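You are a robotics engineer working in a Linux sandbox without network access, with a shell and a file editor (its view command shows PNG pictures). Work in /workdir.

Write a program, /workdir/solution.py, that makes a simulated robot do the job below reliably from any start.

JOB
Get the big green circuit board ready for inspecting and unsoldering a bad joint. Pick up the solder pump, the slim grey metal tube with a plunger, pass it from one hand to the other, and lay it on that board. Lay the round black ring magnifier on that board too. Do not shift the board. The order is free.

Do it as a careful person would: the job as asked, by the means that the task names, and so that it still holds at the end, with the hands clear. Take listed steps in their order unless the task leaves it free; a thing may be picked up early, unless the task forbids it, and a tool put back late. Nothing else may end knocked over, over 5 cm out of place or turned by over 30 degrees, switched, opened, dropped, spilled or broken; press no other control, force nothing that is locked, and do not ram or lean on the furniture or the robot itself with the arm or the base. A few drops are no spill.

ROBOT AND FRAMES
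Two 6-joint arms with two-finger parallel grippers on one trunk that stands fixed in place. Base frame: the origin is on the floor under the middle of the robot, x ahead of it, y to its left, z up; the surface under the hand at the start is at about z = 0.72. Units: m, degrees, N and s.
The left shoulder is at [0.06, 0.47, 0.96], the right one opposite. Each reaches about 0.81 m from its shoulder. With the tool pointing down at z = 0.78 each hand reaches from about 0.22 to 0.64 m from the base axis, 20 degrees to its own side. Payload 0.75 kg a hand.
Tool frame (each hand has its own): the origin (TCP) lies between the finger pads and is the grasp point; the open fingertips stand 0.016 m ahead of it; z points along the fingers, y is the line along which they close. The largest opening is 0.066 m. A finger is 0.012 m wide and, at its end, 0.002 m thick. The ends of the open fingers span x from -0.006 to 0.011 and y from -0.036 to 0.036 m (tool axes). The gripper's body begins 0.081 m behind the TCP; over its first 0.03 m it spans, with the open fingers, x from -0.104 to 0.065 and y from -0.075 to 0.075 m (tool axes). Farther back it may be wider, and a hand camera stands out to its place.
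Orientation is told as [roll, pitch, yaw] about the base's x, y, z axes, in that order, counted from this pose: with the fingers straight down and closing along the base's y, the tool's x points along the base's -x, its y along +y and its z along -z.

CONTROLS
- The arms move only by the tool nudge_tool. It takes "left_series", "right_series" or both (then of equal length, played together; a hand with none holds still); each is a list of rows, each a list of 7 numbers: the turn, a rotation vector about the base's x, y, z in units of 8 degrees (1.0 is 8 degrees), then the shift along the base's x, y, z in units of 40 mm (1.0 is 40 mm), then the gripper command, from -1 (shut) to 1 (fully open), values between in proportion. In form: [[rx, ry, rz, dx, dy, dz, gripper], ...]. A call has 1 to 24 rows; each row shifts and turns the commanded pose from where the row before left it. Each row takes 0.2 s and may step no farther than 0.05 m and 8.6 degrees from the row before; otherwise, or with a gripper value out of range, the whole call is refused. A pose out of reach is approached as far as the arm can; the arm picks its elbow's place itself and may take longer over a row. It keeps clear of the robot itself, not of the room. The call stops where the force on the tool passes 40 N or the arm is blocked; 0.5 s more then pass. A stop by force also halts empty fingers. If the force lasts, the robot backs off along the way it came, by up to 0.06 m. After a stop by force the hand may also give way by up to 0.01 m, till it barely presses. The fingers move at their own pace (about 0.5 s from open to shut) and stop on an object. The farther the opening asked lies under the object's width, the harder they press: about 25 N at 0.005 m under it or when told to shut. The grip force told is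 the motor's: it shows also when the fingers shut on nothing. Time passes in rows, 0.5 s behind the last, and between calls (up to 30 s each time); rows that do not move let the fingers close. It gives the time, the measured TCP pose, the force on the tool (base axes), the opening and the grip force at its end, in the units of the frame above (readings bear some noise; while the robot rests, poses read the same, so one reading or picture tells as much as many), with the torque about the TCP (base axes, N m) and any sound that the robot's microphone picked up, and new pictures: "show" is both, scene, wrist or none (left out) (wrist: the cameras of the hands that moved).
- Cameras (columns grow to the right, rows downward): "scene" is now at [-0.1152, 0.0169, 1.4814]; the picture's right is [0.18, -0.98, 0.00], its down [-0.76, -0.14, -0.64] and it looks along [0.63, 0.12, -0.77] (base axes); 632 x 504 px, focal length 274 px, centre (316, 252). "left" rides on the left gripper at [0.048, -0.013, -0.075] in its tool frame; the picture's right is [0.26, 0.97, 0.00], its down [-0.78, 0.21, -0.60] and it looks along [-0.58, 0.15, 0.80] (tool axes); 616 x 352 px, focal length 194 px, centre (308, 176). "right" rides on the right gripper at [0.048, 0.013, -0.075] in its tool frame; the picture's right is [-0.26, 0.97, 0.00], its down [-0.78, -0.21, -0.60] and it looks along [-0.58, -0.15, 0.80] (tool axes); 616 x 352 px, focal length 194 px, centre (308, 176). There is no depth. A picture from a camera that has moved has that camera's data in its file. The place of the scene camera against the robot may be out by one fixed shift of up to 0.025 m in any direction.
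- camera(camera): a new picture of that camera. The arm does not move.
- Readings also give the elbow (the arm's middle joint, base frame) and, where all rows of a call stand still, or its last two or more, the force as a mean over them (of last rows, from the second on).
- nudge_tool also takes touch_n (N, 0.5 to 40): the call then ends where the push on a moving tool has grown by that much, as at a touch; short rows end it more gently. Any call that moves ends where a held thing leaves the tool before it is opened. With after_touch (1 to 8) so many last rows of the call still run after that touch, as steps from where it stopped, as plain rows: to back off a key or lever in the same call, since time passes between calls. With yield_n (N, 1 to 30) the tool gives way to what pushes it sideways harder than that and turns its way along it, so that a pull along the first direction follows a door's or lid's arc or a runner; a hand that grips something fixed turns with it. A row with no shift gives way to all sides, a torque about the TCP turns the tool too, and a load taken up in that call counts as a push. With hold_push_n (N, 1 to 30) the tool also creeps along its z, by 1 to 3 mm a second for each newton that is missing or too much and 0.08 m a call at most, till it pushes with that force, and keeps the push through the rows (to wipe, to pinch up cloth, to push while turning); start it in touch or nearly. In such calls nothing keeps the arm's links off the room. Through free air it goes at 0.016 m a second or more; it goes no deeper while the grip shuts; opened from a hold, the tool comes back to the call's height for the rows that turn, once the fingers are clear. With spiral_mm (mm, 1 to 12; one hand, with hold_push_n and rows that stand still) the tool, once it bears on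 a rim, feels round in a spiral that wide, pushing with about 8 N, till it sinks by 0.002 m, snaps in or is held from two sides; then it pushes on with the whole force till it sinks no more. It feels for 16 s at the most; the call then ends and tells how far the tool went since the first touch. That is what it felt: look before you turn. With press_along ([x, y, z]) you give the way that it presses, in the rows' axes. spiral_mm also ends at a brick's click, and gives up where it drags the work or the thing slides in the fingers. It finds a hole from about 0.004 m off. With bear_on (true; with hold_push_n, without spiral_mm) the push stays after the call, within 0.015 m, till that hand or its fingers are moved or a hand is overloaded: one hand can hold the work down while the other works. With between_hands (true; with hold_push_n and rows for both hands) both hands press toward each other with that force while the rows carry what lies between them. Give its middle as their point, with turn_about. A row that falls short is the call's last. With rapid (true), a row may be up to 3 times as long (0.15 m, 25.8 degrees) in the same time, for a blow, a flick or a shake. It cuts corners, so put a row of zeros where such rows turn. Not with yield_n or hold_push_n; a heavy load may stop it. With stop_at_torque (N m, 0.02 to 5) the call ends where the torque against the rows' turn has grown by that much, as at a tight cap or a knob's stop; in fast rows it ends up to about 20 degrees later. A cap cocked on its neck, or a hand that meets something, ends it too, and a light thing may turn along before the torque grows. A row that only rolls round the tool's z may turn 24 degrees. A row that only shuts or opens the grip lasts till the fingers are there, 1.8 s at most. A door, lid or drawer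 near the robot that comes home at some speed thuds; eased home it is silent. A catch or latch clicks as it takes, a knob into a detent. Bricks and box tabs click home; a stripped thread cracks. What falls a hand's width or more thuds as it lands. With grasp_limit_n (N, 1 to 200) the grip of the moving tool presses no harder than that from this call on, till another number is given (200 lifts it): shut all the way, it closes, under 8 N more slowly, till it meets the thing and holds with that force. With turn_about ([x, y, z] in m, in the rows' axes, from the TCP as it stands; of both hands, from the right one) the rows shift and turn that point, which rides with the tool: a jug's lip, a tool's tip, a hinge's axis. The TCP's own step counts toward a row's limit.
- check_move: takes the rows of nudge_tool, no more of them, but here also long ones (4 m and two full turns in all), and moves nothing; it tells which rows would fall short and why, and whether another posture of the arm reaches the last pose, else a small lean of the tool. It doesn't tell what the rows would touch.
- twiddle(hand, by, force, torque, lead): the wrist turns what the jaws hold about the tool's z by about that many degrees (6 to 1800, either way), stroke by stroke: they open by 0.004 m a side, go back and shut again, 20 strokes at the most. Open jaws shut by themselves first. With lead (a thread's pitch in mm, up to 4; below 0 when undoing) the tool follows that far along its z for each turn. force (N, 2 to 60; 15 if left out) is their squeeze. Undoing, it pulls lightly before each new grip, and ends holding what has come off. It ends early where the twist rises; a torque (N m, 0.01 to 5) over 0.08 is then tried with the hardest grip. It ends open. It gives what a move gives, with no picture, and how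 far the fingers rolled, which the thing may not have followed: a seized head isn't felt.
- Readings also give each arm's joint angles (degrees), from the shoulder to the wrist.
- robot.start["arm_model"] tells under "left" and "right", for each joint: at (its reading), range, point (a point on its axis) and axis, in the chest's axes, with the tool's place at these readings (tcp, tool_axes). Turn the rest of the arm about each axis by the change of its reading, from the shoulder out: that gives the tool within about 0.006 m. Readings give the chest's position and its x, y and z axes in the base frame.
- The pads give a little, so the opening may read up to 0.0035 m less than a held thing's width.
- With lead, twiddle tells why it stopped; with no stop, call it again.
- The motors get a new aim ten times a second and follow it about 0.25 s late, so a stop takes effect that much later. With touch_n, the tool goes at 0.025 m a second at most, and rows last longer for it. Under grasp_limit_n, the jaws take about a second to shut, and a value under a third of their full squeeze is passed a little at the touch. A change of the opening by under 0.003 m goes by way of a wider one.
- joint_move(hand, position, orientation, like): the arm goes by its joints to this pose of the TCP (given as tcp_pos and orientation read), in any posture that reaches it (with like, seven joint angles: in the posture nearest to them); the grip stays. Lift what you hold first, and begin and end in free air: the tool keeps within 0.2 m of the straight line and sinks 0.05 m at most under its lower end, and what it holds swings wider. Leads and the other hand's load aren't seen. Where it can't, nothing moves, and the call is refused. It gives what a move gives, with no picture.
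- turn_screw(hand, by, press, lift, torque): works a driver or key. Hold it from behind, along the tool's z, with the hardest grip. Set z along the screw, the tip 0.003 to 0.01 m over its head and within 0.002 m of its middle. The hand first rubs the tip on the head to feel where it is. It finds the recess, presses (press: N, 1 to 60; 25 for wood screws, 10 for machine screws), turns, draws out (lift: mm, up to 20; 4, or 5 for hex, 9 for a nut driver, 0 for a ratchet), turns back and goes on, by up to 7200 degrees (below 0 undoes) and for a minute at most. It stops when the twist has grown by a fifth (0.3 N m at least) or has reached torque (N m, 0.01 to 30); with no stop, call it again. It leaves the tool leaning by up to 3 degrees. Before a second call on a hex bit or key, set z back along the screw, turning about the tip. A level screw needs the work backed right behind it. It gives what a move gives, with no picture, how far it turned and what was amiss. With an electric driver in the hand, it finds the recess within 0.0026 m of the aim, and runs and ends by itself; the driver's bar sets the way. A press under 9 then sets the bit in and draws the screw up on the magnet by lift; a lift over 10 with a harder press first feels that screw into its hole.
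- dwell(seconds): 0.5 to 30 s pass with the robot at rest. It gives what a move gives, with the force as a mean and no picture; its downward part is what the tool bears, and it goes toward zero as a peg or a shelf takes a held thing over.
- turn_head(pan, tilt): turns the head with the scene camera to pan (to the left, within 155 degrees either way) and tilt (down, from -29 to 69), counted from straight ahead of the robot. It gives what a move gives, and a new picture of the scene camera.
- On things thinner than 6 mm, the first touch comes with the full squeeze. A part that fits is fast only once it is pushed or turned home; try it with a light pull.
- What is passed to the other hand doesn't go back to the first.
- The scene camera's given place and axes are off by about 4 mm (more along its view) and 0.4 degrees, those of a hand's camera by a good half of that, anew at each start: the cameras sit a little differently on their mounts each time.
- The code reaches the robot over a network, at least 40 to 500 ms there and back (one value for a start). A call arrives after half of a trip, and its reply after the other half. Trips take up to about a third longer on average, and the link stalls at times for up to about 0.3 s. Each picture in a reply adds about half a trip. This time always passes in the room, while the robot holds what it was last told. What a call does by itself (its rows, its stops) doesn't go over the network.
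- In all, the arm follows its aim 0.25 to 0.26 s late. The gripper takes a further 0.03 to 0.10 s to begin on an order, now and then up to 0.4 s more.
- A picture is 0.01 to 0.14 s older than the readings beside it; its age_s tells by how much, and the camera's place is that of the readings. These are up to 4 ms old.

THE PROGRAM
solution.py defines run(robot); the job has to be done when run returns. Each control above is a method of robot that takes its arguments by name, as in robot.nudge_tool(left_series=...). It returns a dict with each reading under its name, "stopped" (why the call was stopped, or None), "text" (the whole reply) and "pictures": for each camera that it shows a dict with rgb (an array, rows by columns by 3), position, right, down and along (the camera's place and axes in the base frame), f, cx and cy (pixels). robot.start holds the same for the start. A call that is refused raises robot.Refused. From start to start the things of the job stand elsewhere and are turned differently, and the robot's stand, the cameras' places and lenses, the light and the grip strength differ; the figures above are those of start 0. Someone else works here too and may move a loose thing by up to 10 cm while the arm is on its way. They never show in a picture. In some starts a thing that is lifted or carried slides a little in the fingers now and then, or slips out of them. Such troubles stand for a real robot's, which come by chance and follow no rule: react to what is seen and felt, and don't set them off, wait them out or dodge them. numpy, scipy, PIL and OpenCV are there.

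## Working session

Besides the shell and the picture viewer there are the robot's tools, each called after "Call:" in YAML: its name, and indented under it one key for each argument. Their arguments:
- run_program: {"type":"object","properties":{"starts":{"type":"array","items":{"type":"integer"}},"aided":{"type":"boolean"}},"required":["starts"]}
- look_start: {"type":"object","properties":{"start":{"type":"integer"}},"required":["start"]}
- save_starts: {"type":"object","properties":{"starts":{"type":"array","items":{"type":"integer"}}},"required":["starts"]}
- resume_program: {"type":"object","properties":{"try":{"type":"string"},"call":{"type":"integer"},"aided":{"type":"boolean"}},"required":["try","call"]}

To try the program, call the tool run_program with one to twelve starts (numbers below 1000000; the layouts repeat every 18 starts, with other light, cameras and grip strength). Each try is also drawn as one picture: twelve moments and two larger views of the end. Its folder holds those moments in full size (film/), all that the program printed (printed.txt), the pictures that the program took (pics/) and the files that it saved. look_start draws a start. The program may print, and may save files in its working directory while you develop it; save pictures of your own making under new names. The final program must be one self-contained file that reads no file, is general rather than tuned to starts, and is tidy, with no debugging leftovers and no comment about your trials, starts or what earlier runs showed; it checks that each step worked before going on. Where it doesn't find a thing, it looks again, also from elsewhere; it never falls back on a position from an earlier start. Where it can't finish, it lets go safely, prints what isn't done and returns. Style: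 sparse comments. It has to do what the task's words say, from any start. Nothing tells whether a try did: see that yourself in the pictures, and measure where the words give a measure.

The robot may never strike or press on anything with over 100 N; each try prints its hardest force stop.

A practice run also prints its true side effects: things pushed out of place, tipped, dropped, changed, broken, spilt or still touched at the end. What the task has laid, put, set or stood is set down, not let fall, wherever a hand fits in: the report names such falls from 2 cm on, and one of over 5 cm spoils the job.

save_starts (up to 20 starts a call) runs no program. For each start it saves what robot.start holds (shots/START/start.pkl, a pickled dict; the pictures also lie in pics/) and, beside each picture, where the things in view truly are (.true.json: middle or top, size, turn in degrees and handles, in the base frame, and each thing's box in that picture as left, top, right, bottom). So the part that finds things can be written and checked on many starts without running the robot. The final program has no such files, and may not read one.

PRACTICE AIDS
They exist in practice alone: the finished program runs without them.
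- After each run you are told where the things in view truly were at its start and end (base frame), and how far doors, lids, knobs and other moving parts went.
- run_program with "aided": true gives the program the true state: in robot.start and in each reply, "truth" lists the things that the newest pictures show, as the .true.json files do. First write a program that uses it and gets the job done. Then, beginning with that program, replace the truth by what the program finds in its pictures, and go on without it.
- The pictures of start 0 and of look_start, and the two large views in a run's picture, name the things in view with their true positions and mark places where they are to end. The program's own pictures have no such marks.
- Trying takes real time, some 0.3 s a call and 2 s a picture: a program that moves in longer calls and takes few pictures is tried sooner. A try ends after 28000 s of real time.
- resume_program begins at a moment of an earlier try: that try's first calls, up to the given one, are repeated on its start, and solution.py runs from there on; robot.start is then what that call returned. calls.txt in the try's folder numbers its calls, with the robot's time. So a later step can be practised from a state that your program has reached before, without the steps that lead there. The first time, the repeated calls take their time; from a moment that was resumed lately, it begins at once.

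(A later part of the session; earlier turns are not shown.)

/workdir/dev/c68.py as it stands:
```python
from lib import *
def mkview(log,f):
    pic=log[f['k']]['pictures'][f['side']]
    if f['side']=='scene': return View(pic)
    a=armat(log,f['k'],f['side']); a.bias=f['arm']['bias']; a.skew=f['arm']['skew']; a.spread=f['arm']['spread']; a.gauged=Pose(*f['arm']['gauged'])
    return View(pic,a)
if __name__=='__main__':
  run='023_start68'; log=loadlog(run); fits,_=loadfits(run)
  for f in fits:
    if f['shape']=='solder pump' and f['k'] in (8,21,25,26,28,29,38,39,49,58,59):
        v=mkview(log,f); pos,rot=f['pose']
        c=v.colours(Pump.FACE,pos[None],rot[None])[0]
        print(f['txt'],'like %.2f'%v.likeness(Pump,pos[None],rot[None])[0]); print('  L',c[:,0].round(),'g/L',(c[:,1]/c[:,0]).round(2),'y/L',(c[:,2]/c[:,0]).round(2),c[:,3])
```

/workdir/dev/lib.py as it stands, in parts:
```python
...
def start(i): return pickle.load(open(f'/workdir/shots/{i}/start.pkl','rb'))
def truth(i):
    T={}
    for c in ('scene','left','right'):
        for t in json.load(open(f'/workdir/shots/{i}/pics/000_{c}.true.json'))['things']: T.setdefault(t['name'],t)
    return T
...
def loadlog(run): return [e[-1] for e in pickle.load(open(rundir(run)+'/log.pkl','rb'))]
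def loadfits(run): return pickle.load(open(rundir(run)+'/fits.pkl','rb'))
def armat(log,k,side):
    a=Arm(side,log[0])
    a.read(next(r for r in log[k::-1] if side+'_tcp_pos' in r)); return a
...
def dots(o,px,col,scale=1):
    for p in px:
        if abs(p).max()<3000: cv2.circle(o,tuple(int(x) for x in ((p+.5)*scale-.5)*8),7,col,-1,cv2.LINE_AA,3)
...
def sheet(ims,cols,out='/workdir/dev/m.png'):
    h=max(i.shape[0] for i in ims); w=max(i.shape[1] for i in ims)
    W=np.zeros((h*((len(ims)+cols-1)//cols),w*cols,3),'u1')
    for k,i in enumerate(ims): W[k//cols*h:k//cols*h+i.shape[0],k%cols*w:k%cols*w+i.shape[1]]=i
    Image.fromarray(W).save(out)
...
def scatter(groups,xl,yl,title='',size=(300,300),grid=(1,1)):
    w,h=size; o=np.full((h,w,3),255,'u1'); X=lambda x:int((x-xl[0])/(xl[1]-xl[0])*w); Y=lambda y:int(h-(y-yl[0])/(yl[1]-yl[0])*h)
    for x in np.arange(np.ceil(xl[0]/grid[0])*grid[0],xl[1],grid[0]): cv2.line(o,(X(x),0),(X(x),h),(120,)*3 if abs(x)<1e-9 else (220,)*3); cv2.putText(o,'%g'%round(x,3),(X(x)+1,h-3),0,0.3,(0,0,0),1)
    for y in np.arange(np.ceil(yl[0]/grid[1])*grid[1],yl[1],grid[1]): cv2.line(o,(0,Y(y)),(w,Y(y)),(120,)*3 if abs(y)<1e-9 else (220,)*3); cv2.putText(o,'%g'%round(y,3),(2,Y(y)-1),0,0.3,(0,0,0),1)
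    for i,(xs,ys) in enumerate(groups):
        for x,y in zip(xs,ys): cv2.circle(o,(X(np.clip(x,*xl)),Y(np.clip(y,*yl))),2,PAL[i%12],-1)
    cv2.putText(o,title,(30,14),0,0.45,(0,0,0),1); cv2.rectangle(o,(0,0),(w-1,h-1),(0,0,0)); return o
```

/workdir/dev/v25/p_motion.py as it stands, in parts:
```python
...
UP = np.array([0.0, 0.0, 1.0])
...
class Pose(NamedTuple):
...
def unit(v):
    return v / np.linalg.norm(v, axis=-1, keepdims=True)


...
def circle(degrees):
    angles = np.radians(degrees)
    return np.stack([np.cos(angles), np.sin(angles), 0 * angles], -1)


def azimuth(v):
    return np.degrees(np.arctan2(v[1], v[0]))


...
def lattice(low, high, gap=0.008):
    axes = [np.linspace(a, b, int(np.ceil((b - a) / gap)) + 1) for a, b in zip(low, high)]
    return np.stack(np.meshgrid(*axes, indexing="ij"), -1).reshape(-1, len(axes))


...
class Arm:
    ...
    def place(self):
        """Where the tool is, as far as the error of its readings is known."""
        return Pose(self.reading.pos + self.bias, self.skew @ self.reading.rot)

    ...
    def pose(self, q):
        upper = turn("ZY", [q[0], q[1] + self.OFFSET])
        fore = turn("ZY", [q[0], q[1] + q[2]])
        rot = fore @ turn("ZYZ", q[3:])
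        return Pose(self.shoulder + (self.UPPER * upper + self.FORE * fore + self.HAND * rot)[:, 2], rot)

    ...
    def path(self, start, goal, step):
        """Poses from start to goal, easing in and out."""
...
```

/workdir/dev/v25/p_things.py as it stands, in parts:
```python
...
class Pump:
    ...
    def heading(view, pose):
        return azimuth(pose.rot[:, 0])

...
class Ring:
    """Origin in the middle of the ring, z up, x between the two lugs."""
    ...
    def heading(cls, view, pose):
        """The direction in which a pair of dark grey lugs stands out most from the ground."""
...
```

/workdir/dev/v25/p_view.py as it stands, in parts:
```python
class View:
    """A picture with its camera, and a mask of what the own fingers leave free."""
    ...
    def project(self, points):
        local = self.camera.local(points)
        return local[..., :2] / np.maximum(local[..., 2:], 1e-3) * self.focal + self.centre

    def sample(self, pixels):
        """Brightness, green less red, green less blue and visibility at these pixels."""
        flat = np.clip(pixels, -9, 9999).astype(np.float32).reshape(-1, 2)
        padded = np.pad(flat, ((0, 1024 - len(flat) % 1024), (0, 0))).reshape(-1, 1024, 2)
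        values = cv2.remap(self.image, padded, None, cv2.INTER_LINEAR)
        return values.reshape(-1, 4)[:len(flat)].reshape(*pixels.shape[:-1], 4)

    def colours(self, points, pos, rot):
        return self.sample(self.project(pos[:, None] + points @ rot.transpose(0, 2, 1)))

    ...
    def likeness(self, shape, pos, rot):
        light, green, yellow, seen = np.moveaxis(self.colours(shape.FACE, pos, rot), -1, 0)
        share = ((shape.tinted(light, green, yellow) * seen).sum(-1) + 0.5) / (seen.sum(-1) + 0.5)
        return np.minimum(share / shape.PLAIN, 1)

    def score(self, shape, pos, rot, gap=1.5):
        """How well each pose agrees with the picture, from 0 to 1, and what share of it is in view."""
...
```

View /workdir/dev/m.png

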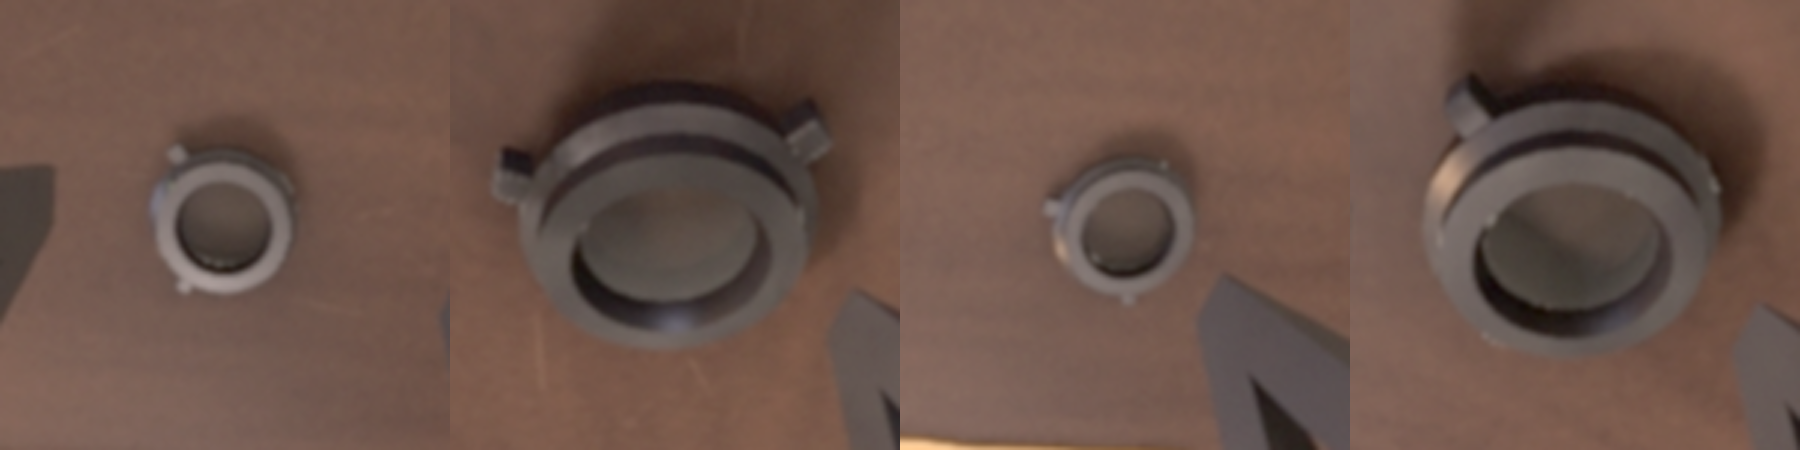

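```bash
cd /workdir/dev; python - <<'E'
from c68 import *
run='023_start68'; log=loadlog(run); fits,_=loadfits(run); ims=[]
for f in fits:
    if f['k'] in (85,86,87,88,95,96,97,98) and f['shape']=='ring magnifier':
        v=mkview(log,f); pose=Pose(*f['pose'])
        h=Ring.heading(v,pose); a=v.arm
        print(f['txt'],'heading',h,'tool closing az %.0f'%azimuth(a.place.rot[:,1]),'tool -x az %.0f'%azimuth(-a.place.rot[:,0]))
        o=(255*(log[f['k']]['pictures']['left']['rgb']/255.)**0.6).astype('u1'); S=3
        o=cv2.resize(o,None,fx=S,fy=S,interpolation=cv2.INTER_CUBIC)
        used=156 if f['k']<90 else -45
        dots(o,v.project(pose.pos+0.0288*circle(used+Ring.LUGS)-0.001*UP),(255,0,0),S)
        dots(o,v.project(pose.pos+0.032*circle(h+Ring.LUGS)-0.001*UP),(0,255,0),S)
        y=unit(a.place.rot[:,1]*[1,1,0]); dots(o,v.project(pose.pos+np.linspace(-0.04,0.04,30)[:,None]*y),(0,200,255),S)
        c=v.project(pose.pos)*S; ims.append(cv2.getRectSubPix(o,(450,450),tuple(float(x) for x in np.round(c))))
sheet(ims,4)
E
```

```text
85 l magn 0.80 u0.08 s1.00 z0.9 heading 156 tool closing az 78 tool -x az -12
86 l magn 0.76 u0.09 s1.00 z1.5 heading 267 tool closing az 158 tool -x az 67
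87 l magn 0.72 u0.14 s1.00 z1.3 heading 267 tool closing az 158 tool -x az 68
88 l magn 0.67 u0.20 s1.00 z1.2 heading 270 tool closing az 158 tool -x az 68
95 l magn 0.79 u0.07 s1.00 z1.0 heading 315 tool closing az 78 tool -x az -12
96 l magn 0.76 u0.07 s1.00 z1.5 heading 318 tool closing az 117 tool -x az 26
97 l magn 0.74 u0.11 s1.00 z1.6 heading 318 tool closing az 117 tool -x az 27
98 l magn 0.73 u0.18 s1.00 z1.2 heading 315 tool closing az 117 tool -x az 27
```

View /workdir/dev/m.png

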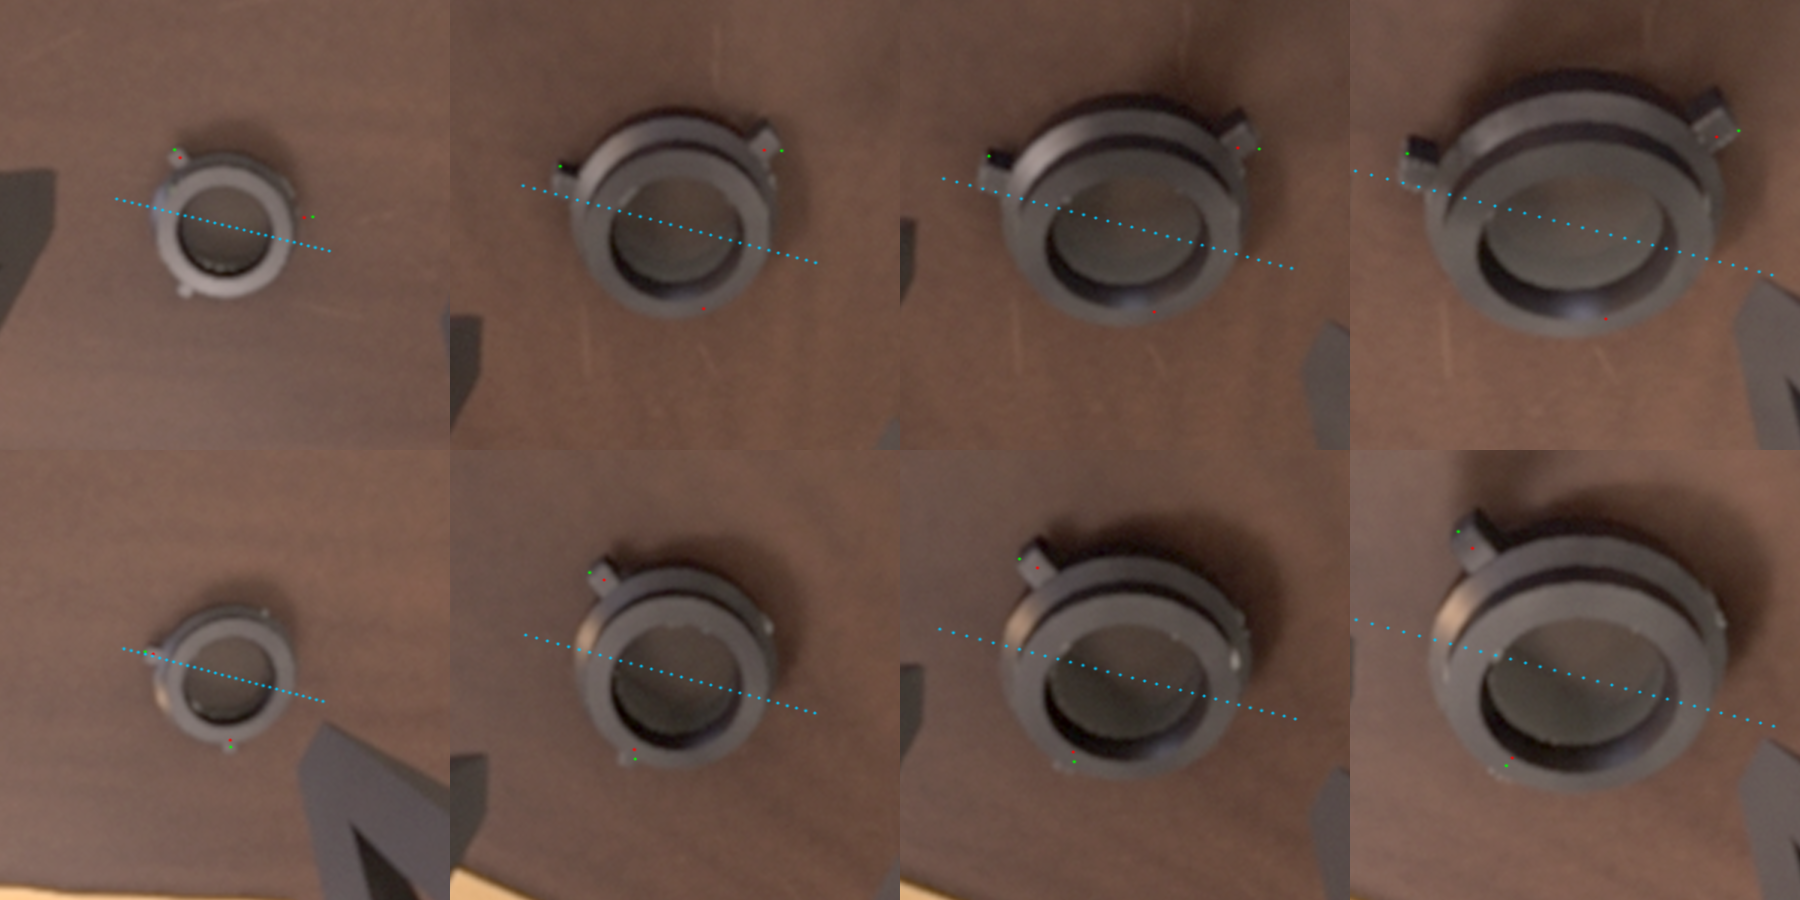

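```bash
cd /workdir/dev; ls ../runs | sed 's/_start.*//' | uniq -c | tr '\n' ' '; cat > wb.py <<'E'
from c68 import *
rows=[]
for d in sorted(glob.glob('/workdir/runs/*')):
    if not os.path.exists(d+'/fits.pkl') or int(os.path.basename(d)[:3])<10: continue
    run=os.path.basename(d); log=loadlog(run); fits,_=loadfits(run)
    for f in fits:
        if f['side']=='scene' or 'arm' not in f or not f['arm']: continue
        try: v=mkview(log,f)
        except Exception as e: continue
        shape={'solder pump':Pump,'ring magnifier':Ring,'circuit board':Board}[f['shape']]
        pos,rot=f['pose']
        like=v.likeness(shape,pos[None],rot[None])[0]
        raw=v.score(shape,pos[None],rot[None])[0][0]/max(like,1e-3)
        if raw<0.55: continue
        c=v.colours(shape.FACE,pos[None],rot[None])[0]; c=c[c[:,3]>0.99]
        if len(c)<3: continue
        rgb=log[f['k']]['pictures'][f['side']]['rgb'].astype(float)
        m=v.image[...,3]<0.5; px=v.image[m][:,:3]
        fg=np.median(px[:,1]/(px[:,0]+3)); fy=np.median(px[:,2]/(px[:,0]+3))
        rows.append((run,f['side'],f['k'],f['shape'],f['held'],raw,like,np.median(c[:,0]),np.median(c[:,1]/c[:,0]),np.median(c[:,2]/c[:,0]),np.median(px[:,0]),fg,fy))
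pickle.dump(rows,open('wb.pkl','wb'))
print(len(rows))
E
time python wb.py
```

```text
      1 002       1 003       2 004       2 005       3 006       9 007       1 008       6 009       5 010       6 011       2 012       3 013       1 014       1 015       1 016       8 017       3 018       1 019       6 020       1 021       1 022       8 023 1755
real	0m53.236s
user	0m51.867s
sys	0m1.094s
```

```bash
cd /workdir/dev; python - <<'E'
from lib import *
rows=pickle.load(open('wb.pkl','rb'))
keys=sorted({(r[0].split('start')[1],r[1]) for r in rows})
ims=[]
for shape in ('solder pump','ring magnifier','circuit board'):
    R=[r for r in rows if r[3]==shape]
    G=lambda i,j:[([r[i] for r in R if (r[0].split('start')[1],r[1])==k],[r[j] for r in R if (r[0].split('start')[1],r[1])==k]) for k in keys]
    ims+=[scatter(G(11,8),(-.25,.25),(-.3,.5),shape+' g vs finger g',(450,350),(.1,.1)),scatter(G(12,9),(-.4,.4),(-.4,.9),shape+' y vs finger y',(450,350),(.1,.1)),scatter(G(8,9),(-.3,.5),(-.4,.9),shape+' y vs g',(450,350),(.1,.1)),scatter(G(7,8),(0,260),(-.3,.5),shape+' g vs L',(450,350),(50,.1))]
    A=np.array([r[5:] for r in R]); print(shape,len(R),'like<0.8:',(A[:,1]<0.8).mean().round(3),'sd g',A[:,3].std().round(3),'sd g-f',(A[:,3]-A[:,6]).std().round(3),'sd y',A[:,4].std().round(3),'sd y-f',(A[:,4]-A[:,7]).std().round(3))
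sheet(ims,4)
E
```

```text
solder pump 1113 like<0.8: 0.032 sd g 0.065 sd g-f 0.059 sd y 0.08 sd y-f 0.108
ring magnifier 511 like<0.8: 0.016 sd g 0.063 sd g-f 0.043 sd y 0.076 sd y-f 0.074
circuit board 131 like<0.8: 0.0 sd g 0.073 sd g-f 0.061 sd y 0.112 sd y-f 0.094
```

View /workdir/dev/m.png

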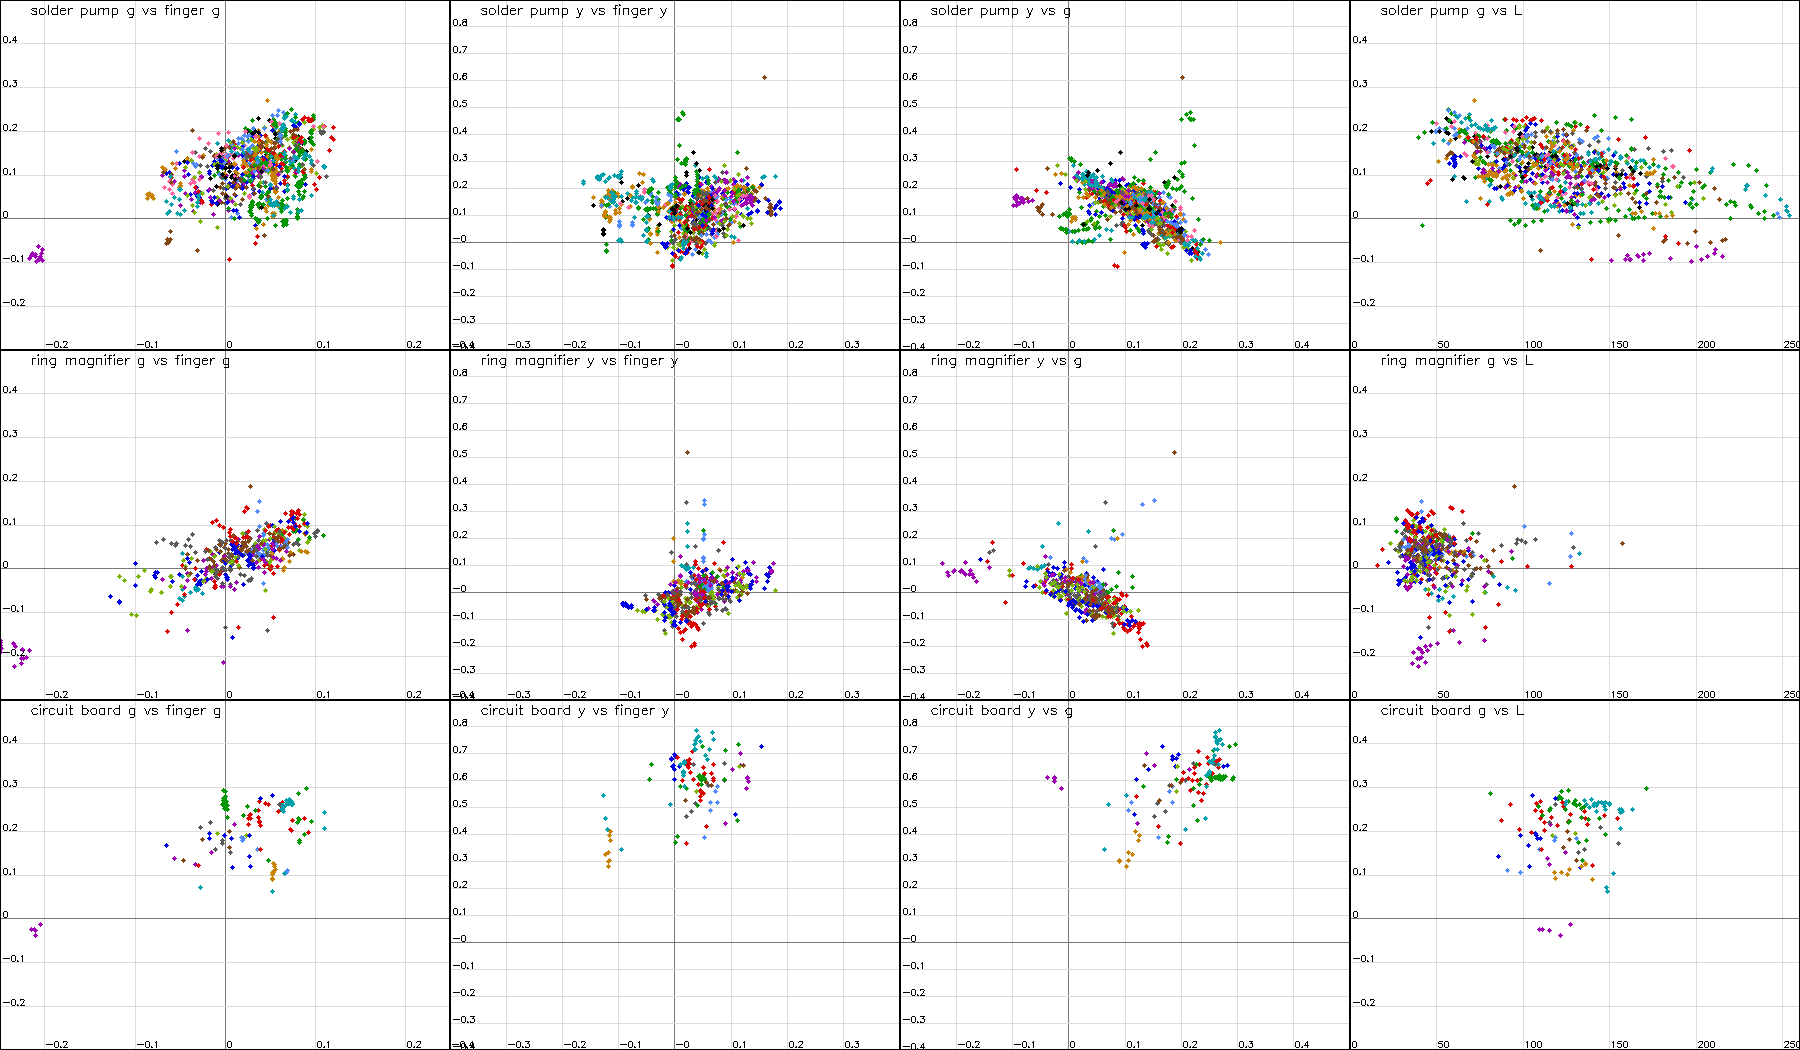

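Call:
save_starts:
  starts: [5020,5021,5022,5023,5024,5025,5026,5027,5028,5029,5030,5031,5032,5033,5034,5035,5036,5037,5038,5039]

```text
shots/5020: start.pkl, pics/000_scene.true.json, pics/000_right.true.json, pics/000_left.true.json
shots/5021: start.pkl, pics/000_scene.true.json, pics/000_right.true.json, pics/000_left.true.json
shots/5022: start.pkl, pics/000_scene.true.json, pics/000_right.true.json, pics/000_left.true.json
shots/5023: start.pkl, pics/000_scene.true.json, pics/000_right.true.json, pics/000_left.true.json
shots/5024: start.pkl, pics/000_scene.true.json, pics/000_right.true.json, pics/000_left.true.json
shots/5025: start.pkl, pics/000_scene.true.json, pics/000_right.true.json, pics/000_left.true.json
shots/5026: start.pkl, pics/000_scene.true.json, pics/000_right.true.json, pics/000_left.true.json
shots/5027: start.pkl, pics/000_scene.true.json, pics/000_right.true.json, pics/000_left.true.json
shots/5028: start.pkl, pics/000_scene.true.json, pics/000_right.true.json, pics/000_left.true.json
shots/5029: start.pkl, pics/000_scene.true.json, pics/000_right.true.json, pics/000_left.true.json
shots/5030: start.pkl, pics/000_scene.true.json, pics/000_right.true.json, pics/000_left.true.json
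shots/5031: start.pkl, pics/000_scene.true.json, pics/000_right.true.json, pics/000_left.true.json
shots/5032: start.pkl, pics/000_scene.true.json, pics/000_right.true.json, pics/000_left.true.json
shots/5033: start.pkl, pics/000_scene.true.json, pics/000_right.true.json, pics/000_left.true.json
shots/5034: start.pkl, pics/000_scene.true.json, pics/000_right.true.json, pics/000_left.true.json
shots/5035: start.pkl, pics/000_scene.true.json, pics/000_right.true.json, pics/000_left.true.json
shots/5036: start.pkl, pics/000_scene.true.json, pics/000_right.true.json, pics/000_left.true.json
shots/5037: start.pkl, pics/000_scene.true.json, pics/000_right.true.json, pics/000_left.true.json
shots/5038: start.pkl, pics/000_scene.true.json, pics/000_right.true.json, pics/000_left.true.json
shots/5039: start.pkl, pics/000_scene.true.json, pics/000_right.true.json, pics/000_left.true.json
```

Call:
save_starts:
  starts: [5040,5041,5042,5043,5044,5045,5046,5047,5048,5049,5050,5051,5052,5053,5054,5055,5056,5057,5058,5059]

```text
shots/5040: start.pkl, pics/000_scene.true.json, pics/000_right.true.json, pics/000_left.true.json
shots/5041: start.pkl, pics/000_scene.true.json, pics/000_right.true.json, pics/000_left.true.json
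shots/5042: start.pkl, pics/000_scene.true.json, pics/000_right.true.json, pics/000_left.true.json
shots/5043: start.pkl, pics/000_scene.true.json, pics/000_right.true.json, pics/000_left.true.json
shots/5044: start.pkl, pics/000_scene.true.json, pics/000_right.true.json, pics/000_left.true.json
shots/5045: start.pkl, pics/000_scene.true.json, pics/000_right.true.json, pics/000_left.true.json
shots/5046: start.pkl, pics/000_scene.true.json, pics/000_right.true.json, pics/000_left.true.json
shots/5047: start.pkl, pics/000_scene.true.json, pics/000_right.true.json, pics/000_left.true.json
shots/5048: start.pkl, pics/000_scene.true.json, pics/000_right.true.json, pics/000_left.true.json
shots/5049: start.pkl, pics/000_scene.true.json, pics/000_right.true.json, pics/000_left.true.json
shots/5050: start.pkl, pics/000_scene.true.json, pics/000_right.true.json, pics/000_left.true.json
shots/5051: start.pkl, pics/000_scene.true.json, pics/000_right.true.json, pics/000_left.true.json
shots/5052: start.pkl, pics/000_scene.true.json, pics/000_right.true.json, pics/000_left.true.json
shots/5053: start.pkl, pics/000_scene.true.json, pics/000_right.true.json, pics/000_left.true.json
shots/5054: start.pkl, pics/000_scene.true.json, pics/000_right.true.json, pics/000_left.true.json
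shots/5055: start.pkl, pics/000_scene.true.json, pics/000_right.true.json, pics/000_left.true.json
shots/5056: start.pkl, pics/000_scene.true.json, pics/000_right.true.json, pics/000_left.true.json
shots/5057: start.pkl, pics/000_scene.true.json, pics/000_right.true.json, pics/000_left.true.json
shots/5058: start.pkl, pics/000_scene.true.json, pics/000_right.true.json, pics/000_left.true.json
shots/5059: start.pkl, pics/000_scene.true.json, pics/000_right.true.json, pics/000_left.true.json
```

Call:
save_starts:
  starts: [5060,5061,5062,5063,5064,5065,5066,5067,5068,5069,5070,5071,5072,5073,5074,5075,5076,5077,5078,5079]

```text
shots/5060: start.pkl, pics/000_scene.true.json, pics/000_right.true.json, pics/000_left.true.json
shots/5061: start.pkl, pics/000_scene.true.json, pics/000_right.true.json, pics/000_left.true.json
shots/5062: start.pkl, pics/000_scene.true.json, pics/000_right.true.json, pics/000_left.true.json
shots/5063: start.pkl, pics/000_scene.true.json, pics/000_right.true.json, pics/000_left.true.json
shots/5064: start.pkl, pics/000_scene.true.json, pics/000_right.true.json, pics/000_left.true.json
shots/5065: start.pkl, pics/000_scene.true.json, pics/000_right.true.json, pics/000_left.true.json
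shots/5066: start.pkl, pics/000_scene.true.json, pics/000_right.true.json, pics/000_left.true.json
shots/5067: start.pkl, pics/000_scene.true.json, pics/000_right.true.json, pics/000_left.true.json
shots/5068: start.pkl, pics/000_scene.true.json, pics/000_right.true.json, pics/000_left.true.json
shots/5069: start.pkl, pics/000_scene.true.json, pics/000_right.true.json, pics/000_left.true.json
shots/5070: start.pkl, pics/000_scene.true.json, pics/000_right.true.json, pics/000_left.true.json
shots/5071: start.pkl, pics/000_scene.true.json, pics/000_right.true.json, pics/000_left.true.json
shots/5072: start.pkl, pics/000_scene.true.json, pics/000_right.true.json, pics/000_left.true.json
shots/5073: start.pkl, pics/000_scene.true.json, pics/000_right.true.json, pics/000_left.true.json
shots/5074: start.pkl, pics/000_scene.true.json, pics/000_right.true.json, pics/000_left.true.json
shots/5075: start.pkl, pics/000_scene.true.json, pics/000_right.true.json, pics/000_left.true.json
shots/5076: start.pkl, pics/000_scene.true.json, pics/000_right.true.json, pics/000_left.true.json
shots/5077: start.pkl, pics/000_scene.true.json, pics/000_right.true.json, pics/000_left.true.json
shots/5078: start.pkl, pics/000_scene.true.json, pics/000_right.true.json, pics/000_left.true.json
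shots/5079: start.pkl, pics/000_scene.true.json, pics/000_right.true.json, pics/000_left.true.json
```

Call:
save_starts:
  starts: [5080,5081,5082,5083,5084,5085,5086,5087,5088,5089,5090,5091,5092,5093,5094,5095,5096,5097,5098,5099]

```text
shots/5080: start.pkl, pics/000_scene.true.json, pics/000_right.true.json, pics/000_left.true.json
shots/5081: start.pkl, pics/000_scene.true.json, pics/000_right.true.json, pics/000_left.true.json
shots/5082: start.pkl, pics/000_scene.true.json, pics/000_right.true.json, pics/000_left.true.json
shots/5083: start.pkl, pics/000_scene.true.json, pics/000_right.true.json, pics/000_left.true.json
shots/5084: start.pkl, pics/000_scene.true.json, pics/000_right.true.json, pics/000_left.true.json
shots/5085: start.pkl, pics/000_scene.true.json, pics/000_right.true.json, pics/000_left.true.json
shots/5086: start.pkl, pics/000_scene.true.json, pics/000_right.true.json, pics/000_left.true.json
shots/5087: start.pkl, pics/000_scene.true.json, pics/000_right.true.json, pics/000_left.true.json
shots/5088: start.pkl, pics/000_scene.true.json, pics/000_right.true.json, pics/000_left.true.json
shots/5089: start.pkl, pics/000_scene.true.json, pics/000_right.true.json, pics/000_left.true.json
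shots/5090: start.pkl, pics/000_scene.true.json, pics/000_right.true.json, pics/000_left.true.json
shots/5091: start.pkl, pics/000_scene.true.json, pics/000_right.true.json, pics/000_left.true.json
shots/5092: start.pkl, pics/000_scene.true.json, pics/000_right.true.json, pics/000_left.true.json
shots/5093: start.pkl, pics/000_scene.true.json, pics/000_right.true.json, pics/000_left.true.json
shots/5094: start.pkl, pics/000_scene.true.json, pics/000_right.true.json, pics/000_left.true.json
shots/5095: start.pkl, pics/000_scene.true.json, pics/000_right.true.json, pics/000_left.true.json
shots/5096: start.pkl, pics/000_scene.true.json, pics/000_right.true.json, pics/000_left.true.json
shots/5097: start.pkl, pics/000_scene.true.json, pics/000_right.true.json, pics/000_left.true.json
shots/5098: start.pkl, pics/000_scene.true.json, pics/000_right.true.json, pics/000_left.true.json
shots/5099: start.pkl, pics/000_scene.true.json, pics/000_right.true.json, pics/000_left.true.json
```

Call:
save_starts:
  starts: [5100,5101,5102,5103,5104,5105,5106,5107,5108,5109,5110,5111,5112,5113,5114,5115,5116,5117,5118,5119]

```text
shots/5100: start.pkl, pics/000_scene.true.json, pics/000_right.true.json, pics/000_left.true.json
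shots/5101: start.pkl, pics/000_scene.true.json, pics/000_right.true.json, pics/000_left.true.json
shots/5102: start.pkl, pics/000_scene.true.json, pics/000_right.true.json, pics/000_left.true.json
shots/5103: start.pkl, pics/000_scene.true.json, pics/000_right.true.json, pics/000_left.true.json
shots/5104: start.pkl, pics/000_scene.true.json, pics/000_right.true.json, pics/000_left.true.json
shots/5105: start.pkl, pics/000_scene.true.json, pics/000_right.true.json, pics/000_left.true.json
shots/5106: start.pkl, pics/000_scene.true.json, pics/000_right.true.json, pics/000_left.true.json
shots/5107: start.pkl, pics/000_scene.true.json, pics/000_right.true.json, pics/000_left.true.json
shots/5108: start.pkl, pics/000_scene.true.json, pics/000_right.true.json, pics/000_left.true.json
shots/5109: start.pkl, pics/000_scene.true.json, pics/000_right.true.json, pics/000_left.true.json
shots/5110: start.pkl, pics/000_scene.true.json, pics/000_right.true.json, pics/000_left.true.json
shots/5111: start.pkl, pics/000_scene.true.json, pics/000_right.true.json, pics/000_left.true.json
shots/5112: start.pkl, pics/000_scene.true.json, pics/000_right.true.json, pics/000_left.true.json
shots/5113: start.pkl, pics/000_scene.true.json, pics/000_right.true.json, pics/000_left.true.json
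shots/5114: start.pkl, pics/000_scene.true.json, pics/000_right.true.json, pics/000_left.true.json
shots/5115: start.pkl, pics/000_scene.true.json, pics/000_right.true.json, pics/000_left.true.json
shots/5116: start.pkl, pics/000_scene.true.json, pics/000_right.true.json, pics/000_left.true.json
shots/5117: start.pkl, pics/000_scene.true.json, pics/000_right.true.json, pics/000_left.true.json
shots/5118: start.pkl, pics/000_scene.true.json, pics/000_right.true.json, pics/000_left.true.json
shots/5119: start.pkl, pics/000_scene.true.json, pics/000_right.true.json, pics/000_left.true.json
```

Call:
save_starts:
  starts: [5120,5121,5122,5123,5124,5125,5126,5127,5128,5129,5130,5131,5132,5133,5134,5135,5136,5137,5138,5139]

```text
shots/5120: start.pkl, pics/000_scene.true.json, pics/000_right.true.json, pics/000_left.true.json
shots/5121: start.pkl, pics/000_scene.true.json, pics/000_right.true.json, pics/000_left.true.json
shots/5122: start.pkl, pics/000_scene.true.json, pics/000_right.true.json, pics/000_left.true.json
shots/5123: start.pkl, pics/000_scene.true.json, pics/000_right.true.json, pics/000_left.true.json
shots/5124: start.pkl, pics/000_scene.true.json, pics/000_right.true.json, pics/000_left.true.json
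shots/5125: start.pkl, pics/000_scene.true.json, pics/000_right.true.json, pics/000_left.true.json
shots/5126: start.pkl, pics/000_scene.true.json, pics/000_right.true.json, pics/000_left.true.json
shots/5127: start.pkl, pics/000_scene.true.json, pics/000_right.true.json, pics/000_left.true.json
shots/5128: start.pkl, pics/000_scene.true.json, pics/000_right.true.json, pics/000_left.true.json
shots/5129: start.pkl, pics/000_scene.true.json, pics/000_right.true.json, pics/000_left.true.json
shots/5130: start.pkl, pics/000_scene.true.json, pics/000_right.true.json, pics/000_left.true.json
shots/5131: start.pkl, pics/000_scene.true.json, pics/000_right.true.json, pics/000_left.true.json
shots/5132: start.pkl, pics/000_scene.true.json, pics/000_right.true.json, pics/000_left.true.json
shots/5133: start.pkl, pics/000_scene.true.json, pics/000_right.true.json, pics/000_left.true.json
shots/5134: start.pkl, pics/000_scene.true.json, pics/000_right.true.json, pics/000_left.true.json
shots/5135: start.pkl, pics/000_scene.true.json, pics/000_right.true.json, pics/000_left.true.json
shots/5136: start.pkl, pics/000_scene.true.json, pics/000_right.true.json, pics/000_left.true.json
shots/5137: start.pkl, pics/000_scene.true.json, pics/000_right.true.json, pics/000_left.true.json
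shots/5138: start.pkl, pics/000_scene.true.json, pics/000_right.true.json, pics/000_left.true.json
shots/5139: start.pkl, pics/000_scene.true.json, pics/000_right.true.json, pics/000_left.true.json
```

```bash
cd /workdir/dev; cat > cast.py <<'E'
from lib import *
ids=sorted(int(os.path.basename(d)) for d in glob.glob('/workdir/shots/*'))
rows=[]
for i in ids:
    s=start(i)
    for side in ('left','right','scene'):
        pic=s['pictures'][side]; rgb=pic['rgb'].astype(np.float32)
        if side=='scene':
            v=View(pic); px=v.sample(v.project(lattice([-0.02,-0.15,0.72],[0.14,0.15,0.72],0.01))); px=px[px[:,3]>0.99][:,:3]
        else:
            v=View(pic,Arm(side,s)); px=v.image[v.image[...,3]<0.5][:,:3]
        g=rgb.mean(-1); lap=np.abs(cv2.Laplacian(g,cv2.CV_32F)); 
        rows.append((i,side,np.median(px[:,0]),np.median(px[:,1]/px[:,0].clip(1)),np.median(px[:,2]/px[:,0].clip(1)),g.mean(),np.percentile(lap,98)/g.std(),np.median(lap)))
pickle.dump(rows,open('cast.pkl','wb'))
G=lambda i,j:[([r[i] for r in rows if r[1]==s],[r[j] for r in rows if r[1]==s]) for s in ('left','right','scene')]
sheet([scatter(G(3,4),(-.4,.4),(-.4,.4),'y vs g',(500,500),(.1,.1)),scatter(G(2,5),(0,150),(0,200),'mean vs own L',(500,500),(25,25)),scatter(G(6,7),(0,3),(0,20),'noise vs sharp',(500,500),(.5,5))],3)
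for key,name in ((3,'g'),(4,'y'),(5,'mean'),(6,'sharp'),(7,'noise')):
    R=sorted(rows,key=lambda r:r[key]); print(name,[(r[0],r[1][0],round(float(r[key]),2)) for r in R[:6]+R[-6:]])
E
python cast.py
```

```text
g [(5011, 's', -0.2), (5012, 'l', -0.11), (5021, 's', -0.11), (5100, 's', -0.09), (5033, 's', -0.09), (5032, 'r', -0.09), (5029, 'r', 0.15), (5028, 'r', 0.15), (5117, 'r', 0.15), (5069, 'l', 0.16), (5071, 'r', 0.17), (5074, 'r', 0.18)]
y [(5028, 'r', -0.19), (5071, 'r', -0.17), (5088, 'r', -0.12), (5001, 's', -0.12), (5046, 'r', -0.11), (5059, 's', -0.11), (5003, 'l', 0.15), (5012, 'l', 0.16), (5008, 'l', 0.16), (5128, 'l', 0.16), (5067, 'l', 0.16), (5019, 'l', 0.18)]
mean [(2, 'l', 49.28), (5029, 'l', 49.45), (5036, 'r', 49.98), (5032, 'r', 50.01), (5097, 'l', 50.59), (5022, 'r', 52.79), (5135, 's', 94.52), (5112, 's', 95.7), (5058, 's', 97.08), (5083, 's', 100.72), (5011, 'r', 101.86), (5111, 's', 104.58)]
sharp [(5120, 'r', 0.49), (5135, 'r', 0.51), (5046, 'r', 0.54), (5027, 'l', 0.55), (5118, 'r', 0.56), (5119, 'l', 0.59), (5063, 'l', 4.04), (5042, 's', 4.1), (5097, 'l', 4.13), (12, 's', 4.15), (9, 's', 4.18), (8, 'r', 4.19)]
noise [(5046, 'r', 2.67), (5016, 'l', 2.67), (5042, 'l', 2.67), (5001, 'l', 2.67), (5031, 'l', 2.67), (5106, 'l', 2.67), (5088, 'r', 5.0), (5036, 'l', 5.0), (5106, 'r', 5.0), (5138, 's', 5.0), (5065, 'r', 5.0), (8, 'r', 6.33)]
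```

View /workdir/dev/m.png

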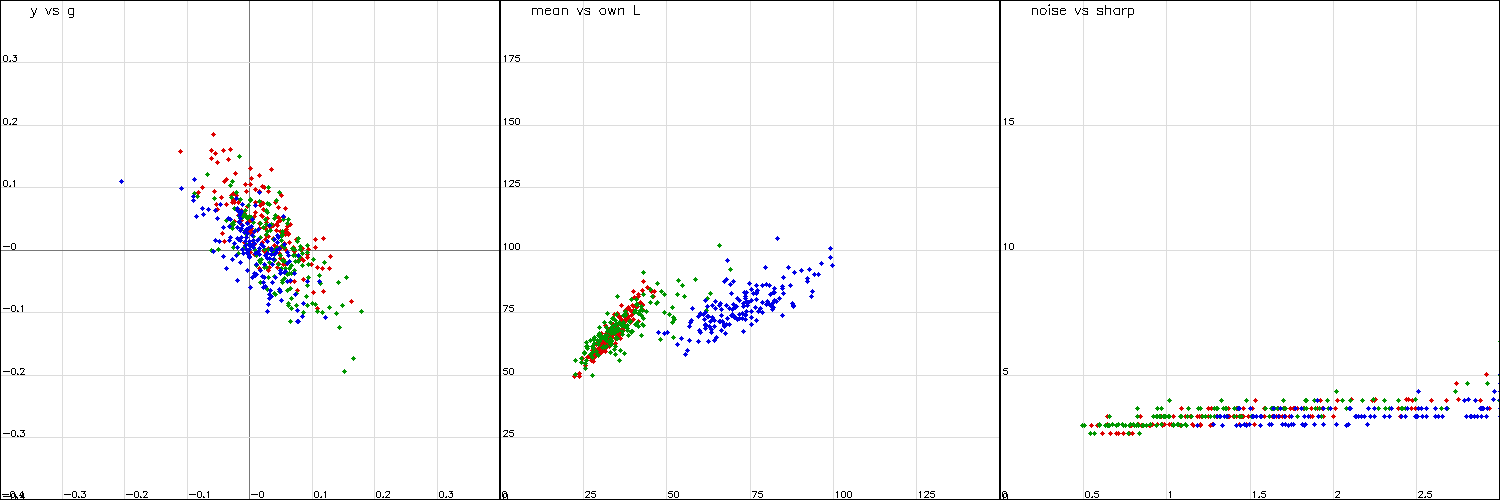

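```bash
cd /workdir/dev; python - <<'E'
from lib import *
for run in ('023_start68','023_start62','023_start67','023_start70'):
    log=loadlog(run)
    for side in ('left','right','scene'):
        out=[]
        for k,r in enumerate(log):
            pic=(r.get('pictures') or {}).get(side)
            if not pic: continue
            if side=='scene':
                v=View(pic); px=v.sample(v.project(lattice([-0.02,-0.15,0.72],[0.14,0.15,0.72],0.01))); px=px[px[:,3]>0.99][:,:3]
            else:
                v=View(pic,armat(log,k,side)); px=v.image[v.image[...,3]<0.5][:,:3]
            out.append((np.median(px[:,0]),100*np.median(px[:,1]/px[:,0].clip(1)),100*np.median(px[:,2]/px[:,0].clip(1))))
        out=np.array(out)[:24].round().astype(int); print(run,side); print('  L',*out[:,0]); print('  g',*out[:,1]); print('  y',*out[:,2])
E
```

```text
023_start68 left
  L 30 34 30 29 33 28 32 28 30 31 31 27 25 32 36 26 24 32 28 35 34 35 36 38
  g -27 -26 -23 -23 -23 -23 -23 -25 -23 -23 -31 -29 -33 -30 -30 -27 -29 -26 -25 -26 -26 -26 -25 -25
  y 17 13 15 15 14 15 14 15 15 14 17 14 15 14 16 13 13 12 12 19 19 19 19 19
023_start68 right
  L 34 33 36 54 52 41 47 28 35 39 34 58 61 63 68 69 73 61 70 67 66 63 63 68
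  g 6 6 7 2 2 8 9 11 8 6 8 7 7 7 7 8 7 8 8 7 7 7 7 7
  y -2 -2 -6 -1 -1 -5 -1 -6 -6 -5 -4 6 7 6 4 5 4 4 4 4 6 7 6 4
023_start68 scene
  L 81 82 80 78 79 79
  g -1 -1 -1 -1 -1 -1
  y 0 0 0 0 0 0
023_start62 left
  L 34 29 26 26 24 32 32 31 31 27 44 34 41 37 42 36 38 40 38 42 40
  g 7 4 4 5 7 9 8 9 9 10 1 4 8 6 5 6 6 7 7 7 2
  y 6 6 12 12 15 10 7 8 10 10 12 6 0 3 5 4 11 11 11 11 10
023_start62 right
  L 41 36 40 56 52 52 57 40 63 60 54 59 37 59 54 53 53 45 43
  g 8 8 8 12 10 9 10 8 12 11 10 10 9 12 11 10 10 8 8
  y -1 -7 -12 -10 -7 -8 1 -12 -14 -12 -12 -9 -13 -13 -12 -13 -8 6 6
023_start62 scene
  L 68 67 65 65
  g 7 7 7 7
  y 1 1 1 1
023_start67 left
  L 34 39 34 32 34 33 36 32 31 30 46 31 40 37 51 42 48 44 41 50 48
  g -3 -5 -1 -1 -1 0 0 0 0 0 -4 -9 -11 -14 -13 -13 -3 -3 -3 -2 -4
  y 7 4 4 6 6 5 5 8 8 8 7 13 9 10 10 10 9 11 11 11 6
023_start67 right
  L 30 37 30 51 48 30 29 54 46 55 49 55 57
  g 1 1 1 1 1 2 0 -6 -7 -7 -6 4 3
  y 0 1 -3 5 6 -3 -2 9 9 9 8 4 5
023_start67 scene
  L 75 81 82 82
  g 1 0 1 1
  y -2 -2 -2 -2
023_start70 left
  L 28 30 28 29 28 31 33 29 32 30 30 41 32 39 34 39 30 42 42 39 44 42
  g -2 -2 0 1 1 5 3 3 4 4 4 -1 -5 -6 -7 -8 -7 1 1 1 2 -1
  y 13 9 9 9 10 9 10 13 14 15 15 13 20 13 13 12 14 13 14 14 14 12
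023_start70 right
  L 25 27 21 38 40 26 23 37 34 38 38 39 40
  g 1 1 0 1 0 -1 1 0 0 0 -1 3 4
  y 2 5 0 7 7 0 0 6 7 6 7 8 9
023_start70 scene
  L 83 88 85 84 84 84
  g 2 1 1 2 1 1
  y 1 1 1 0 0 1
```

```bash
cd /workdir/dev; cat > cast2.py <<'E'
from lib import *
def gains(rgb,part=4,r=0.1):
    foot = cv2.blur(rgb.astype(np.float32), (5, 5))[-len(rgb) // part:].reshape(-1, 3) + 1
    tints = foot / foot.mean(1, keepdims=True)
    tint = np.median(tints, 0)
    for _ in range(3):
        tint = np.median(tints[np.abs(tints - tint).sum(1) < r], 0)
    return 1/tint
ids=sorted(int(os.path.basename(d)) for d in glob.glob('/workdir/shots/*'))
rows=[]
for i in ids:
    s=start(i); T=truth(i); b=np.array(T['green circuit board']['middle'])
    for side in ('left','right','scene'):
        pic=s['pictures'][side]; G=gains(pic['rgb']); out=[]
        for g in (np.ones(3),G):
            p=dict(pic,rgb=np.minimum(pic['rgb']*g,255*g.min()))
            v=View(p,None if side=='scene' else Arm(side,s))
            sg=-1 if side=='right' else 1
            for pts in (lattice([.36,sg*.2,.72],[.5,sg*.4,.72],.01), b+lattice([-.06,-.06,.016],[.06,.06,.016],.005)):
                px=v.sample(v.project(pts)); px=px[px[:,3]>0.99][:,:3]
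                out+=[np.median(px[:,1]/px[:,0].clip(1)),np.median(px[:,2]/px[:,0].clip(1))] if len(px)>30 else [np.nan]*2
        rows.append((i,side,1/G[1]-1/G[0],1/G[1]-1/G[2],*out))
A=lambda s:np.array([r[2:] for r in rows if r[1]==s])
for s in ('left','right','scene'): print(s,'mean',np.nanmean(A(s),0).round(3),'\n   sd',np.nanstd(A(s),0).round(3))
def G(i,j): return [(A(s)[:,i][~np.isnan(A(s)[:,i])],A(s)[:,j][~np.isnan(A(s)[:,i])]) for s in ('left','right','scene')]
sheet([scatter(G(0,1),(-.4,.4),(-.4,.4),'own',(360,360),(.1,.1)),scatter(G(2,3),(-.7,.1),(-.2,.6),'table raw',(360,360),(.1,.1)),scatter(G(6,7),(-.7,.1),(-.2,.6),'table wb',(360,360),(.1,.1)),scatter(G(4,5),(-.3,.5),(0,.8),'board raw',(360,360),(.1,.1)),scatter(G(8,9),(-.3,.5),(0,.8),'board wb',(360,360),(.1,.1))],5)
E
python cast2.py
```

```text
Traceback (most recent call last):
  File "/workdir/dev/cast2.py", line 12, in <module>
    s=start(i); T=truth(i); b=np.array(T['green circuit board']['middle'])
                                       ~~~~~~~~~~~~~~~~~~~~~~~~^^^^^^^^^^
KeyError: 'middle'
```

View /workdir/dev/m.png

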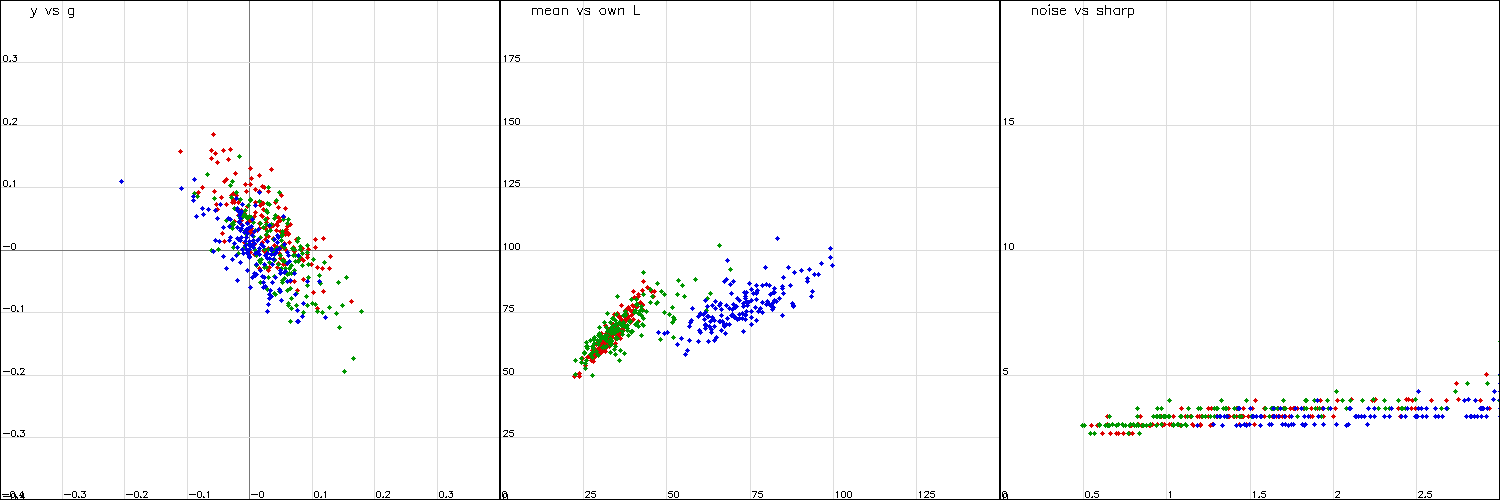

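```bash
cd /workdir/dev; python -c "
from lib import *
print(truth(5000)['green circuit board'])"; K=$(python -c "
from lib import *
t=truth(5000)['green circuit board']; print([k for k in t if isinstance(t[k],list) and len(t[k])==3][0])"); sed -i "s/\['middle'\]/['$K']/" cast2.py; python cast2.py
```

```text
{'name': 'green circuit board', 'centre': [0.553, -0.067, 0.785], 'size': [0.18, 0.35, 0.032], 'yaw': -106.0, 'tilt': 3, 'foot_top_z': [0.762, 0.807], 'box': [326, 214, 409, 305]}Traceback (most recent call last):
  File "/workdir/dev/cast2.py", line 19, in <module>
    for pts in (lattice([.36,sg*.2,.72],[.5,sg*.4,.72],.01), b+lattice([-.06,-.06,.016],[.06,.06,.016],.005)):
                ~~~~~~~^^^^^^^^^^^^^^^^^^^^^^^^^^^^^^^^^^^^
  File "p_motion.py", line 89, in lattice
    axes = [np.linspace(a, b, int(np.ceil((b - a) / gap)) + 1) for a, b in zip(low, high)]
            ~~~~~~~~~~~^^^^^^^^^^^^^^^^^^^^^^^^^^^^^^^^^^^^^^^
    raise ValueError(
        f"Number of samples, {num}, must be non-negative."
    )
ValueError: Number of samples, -19, must be non-negative.
```

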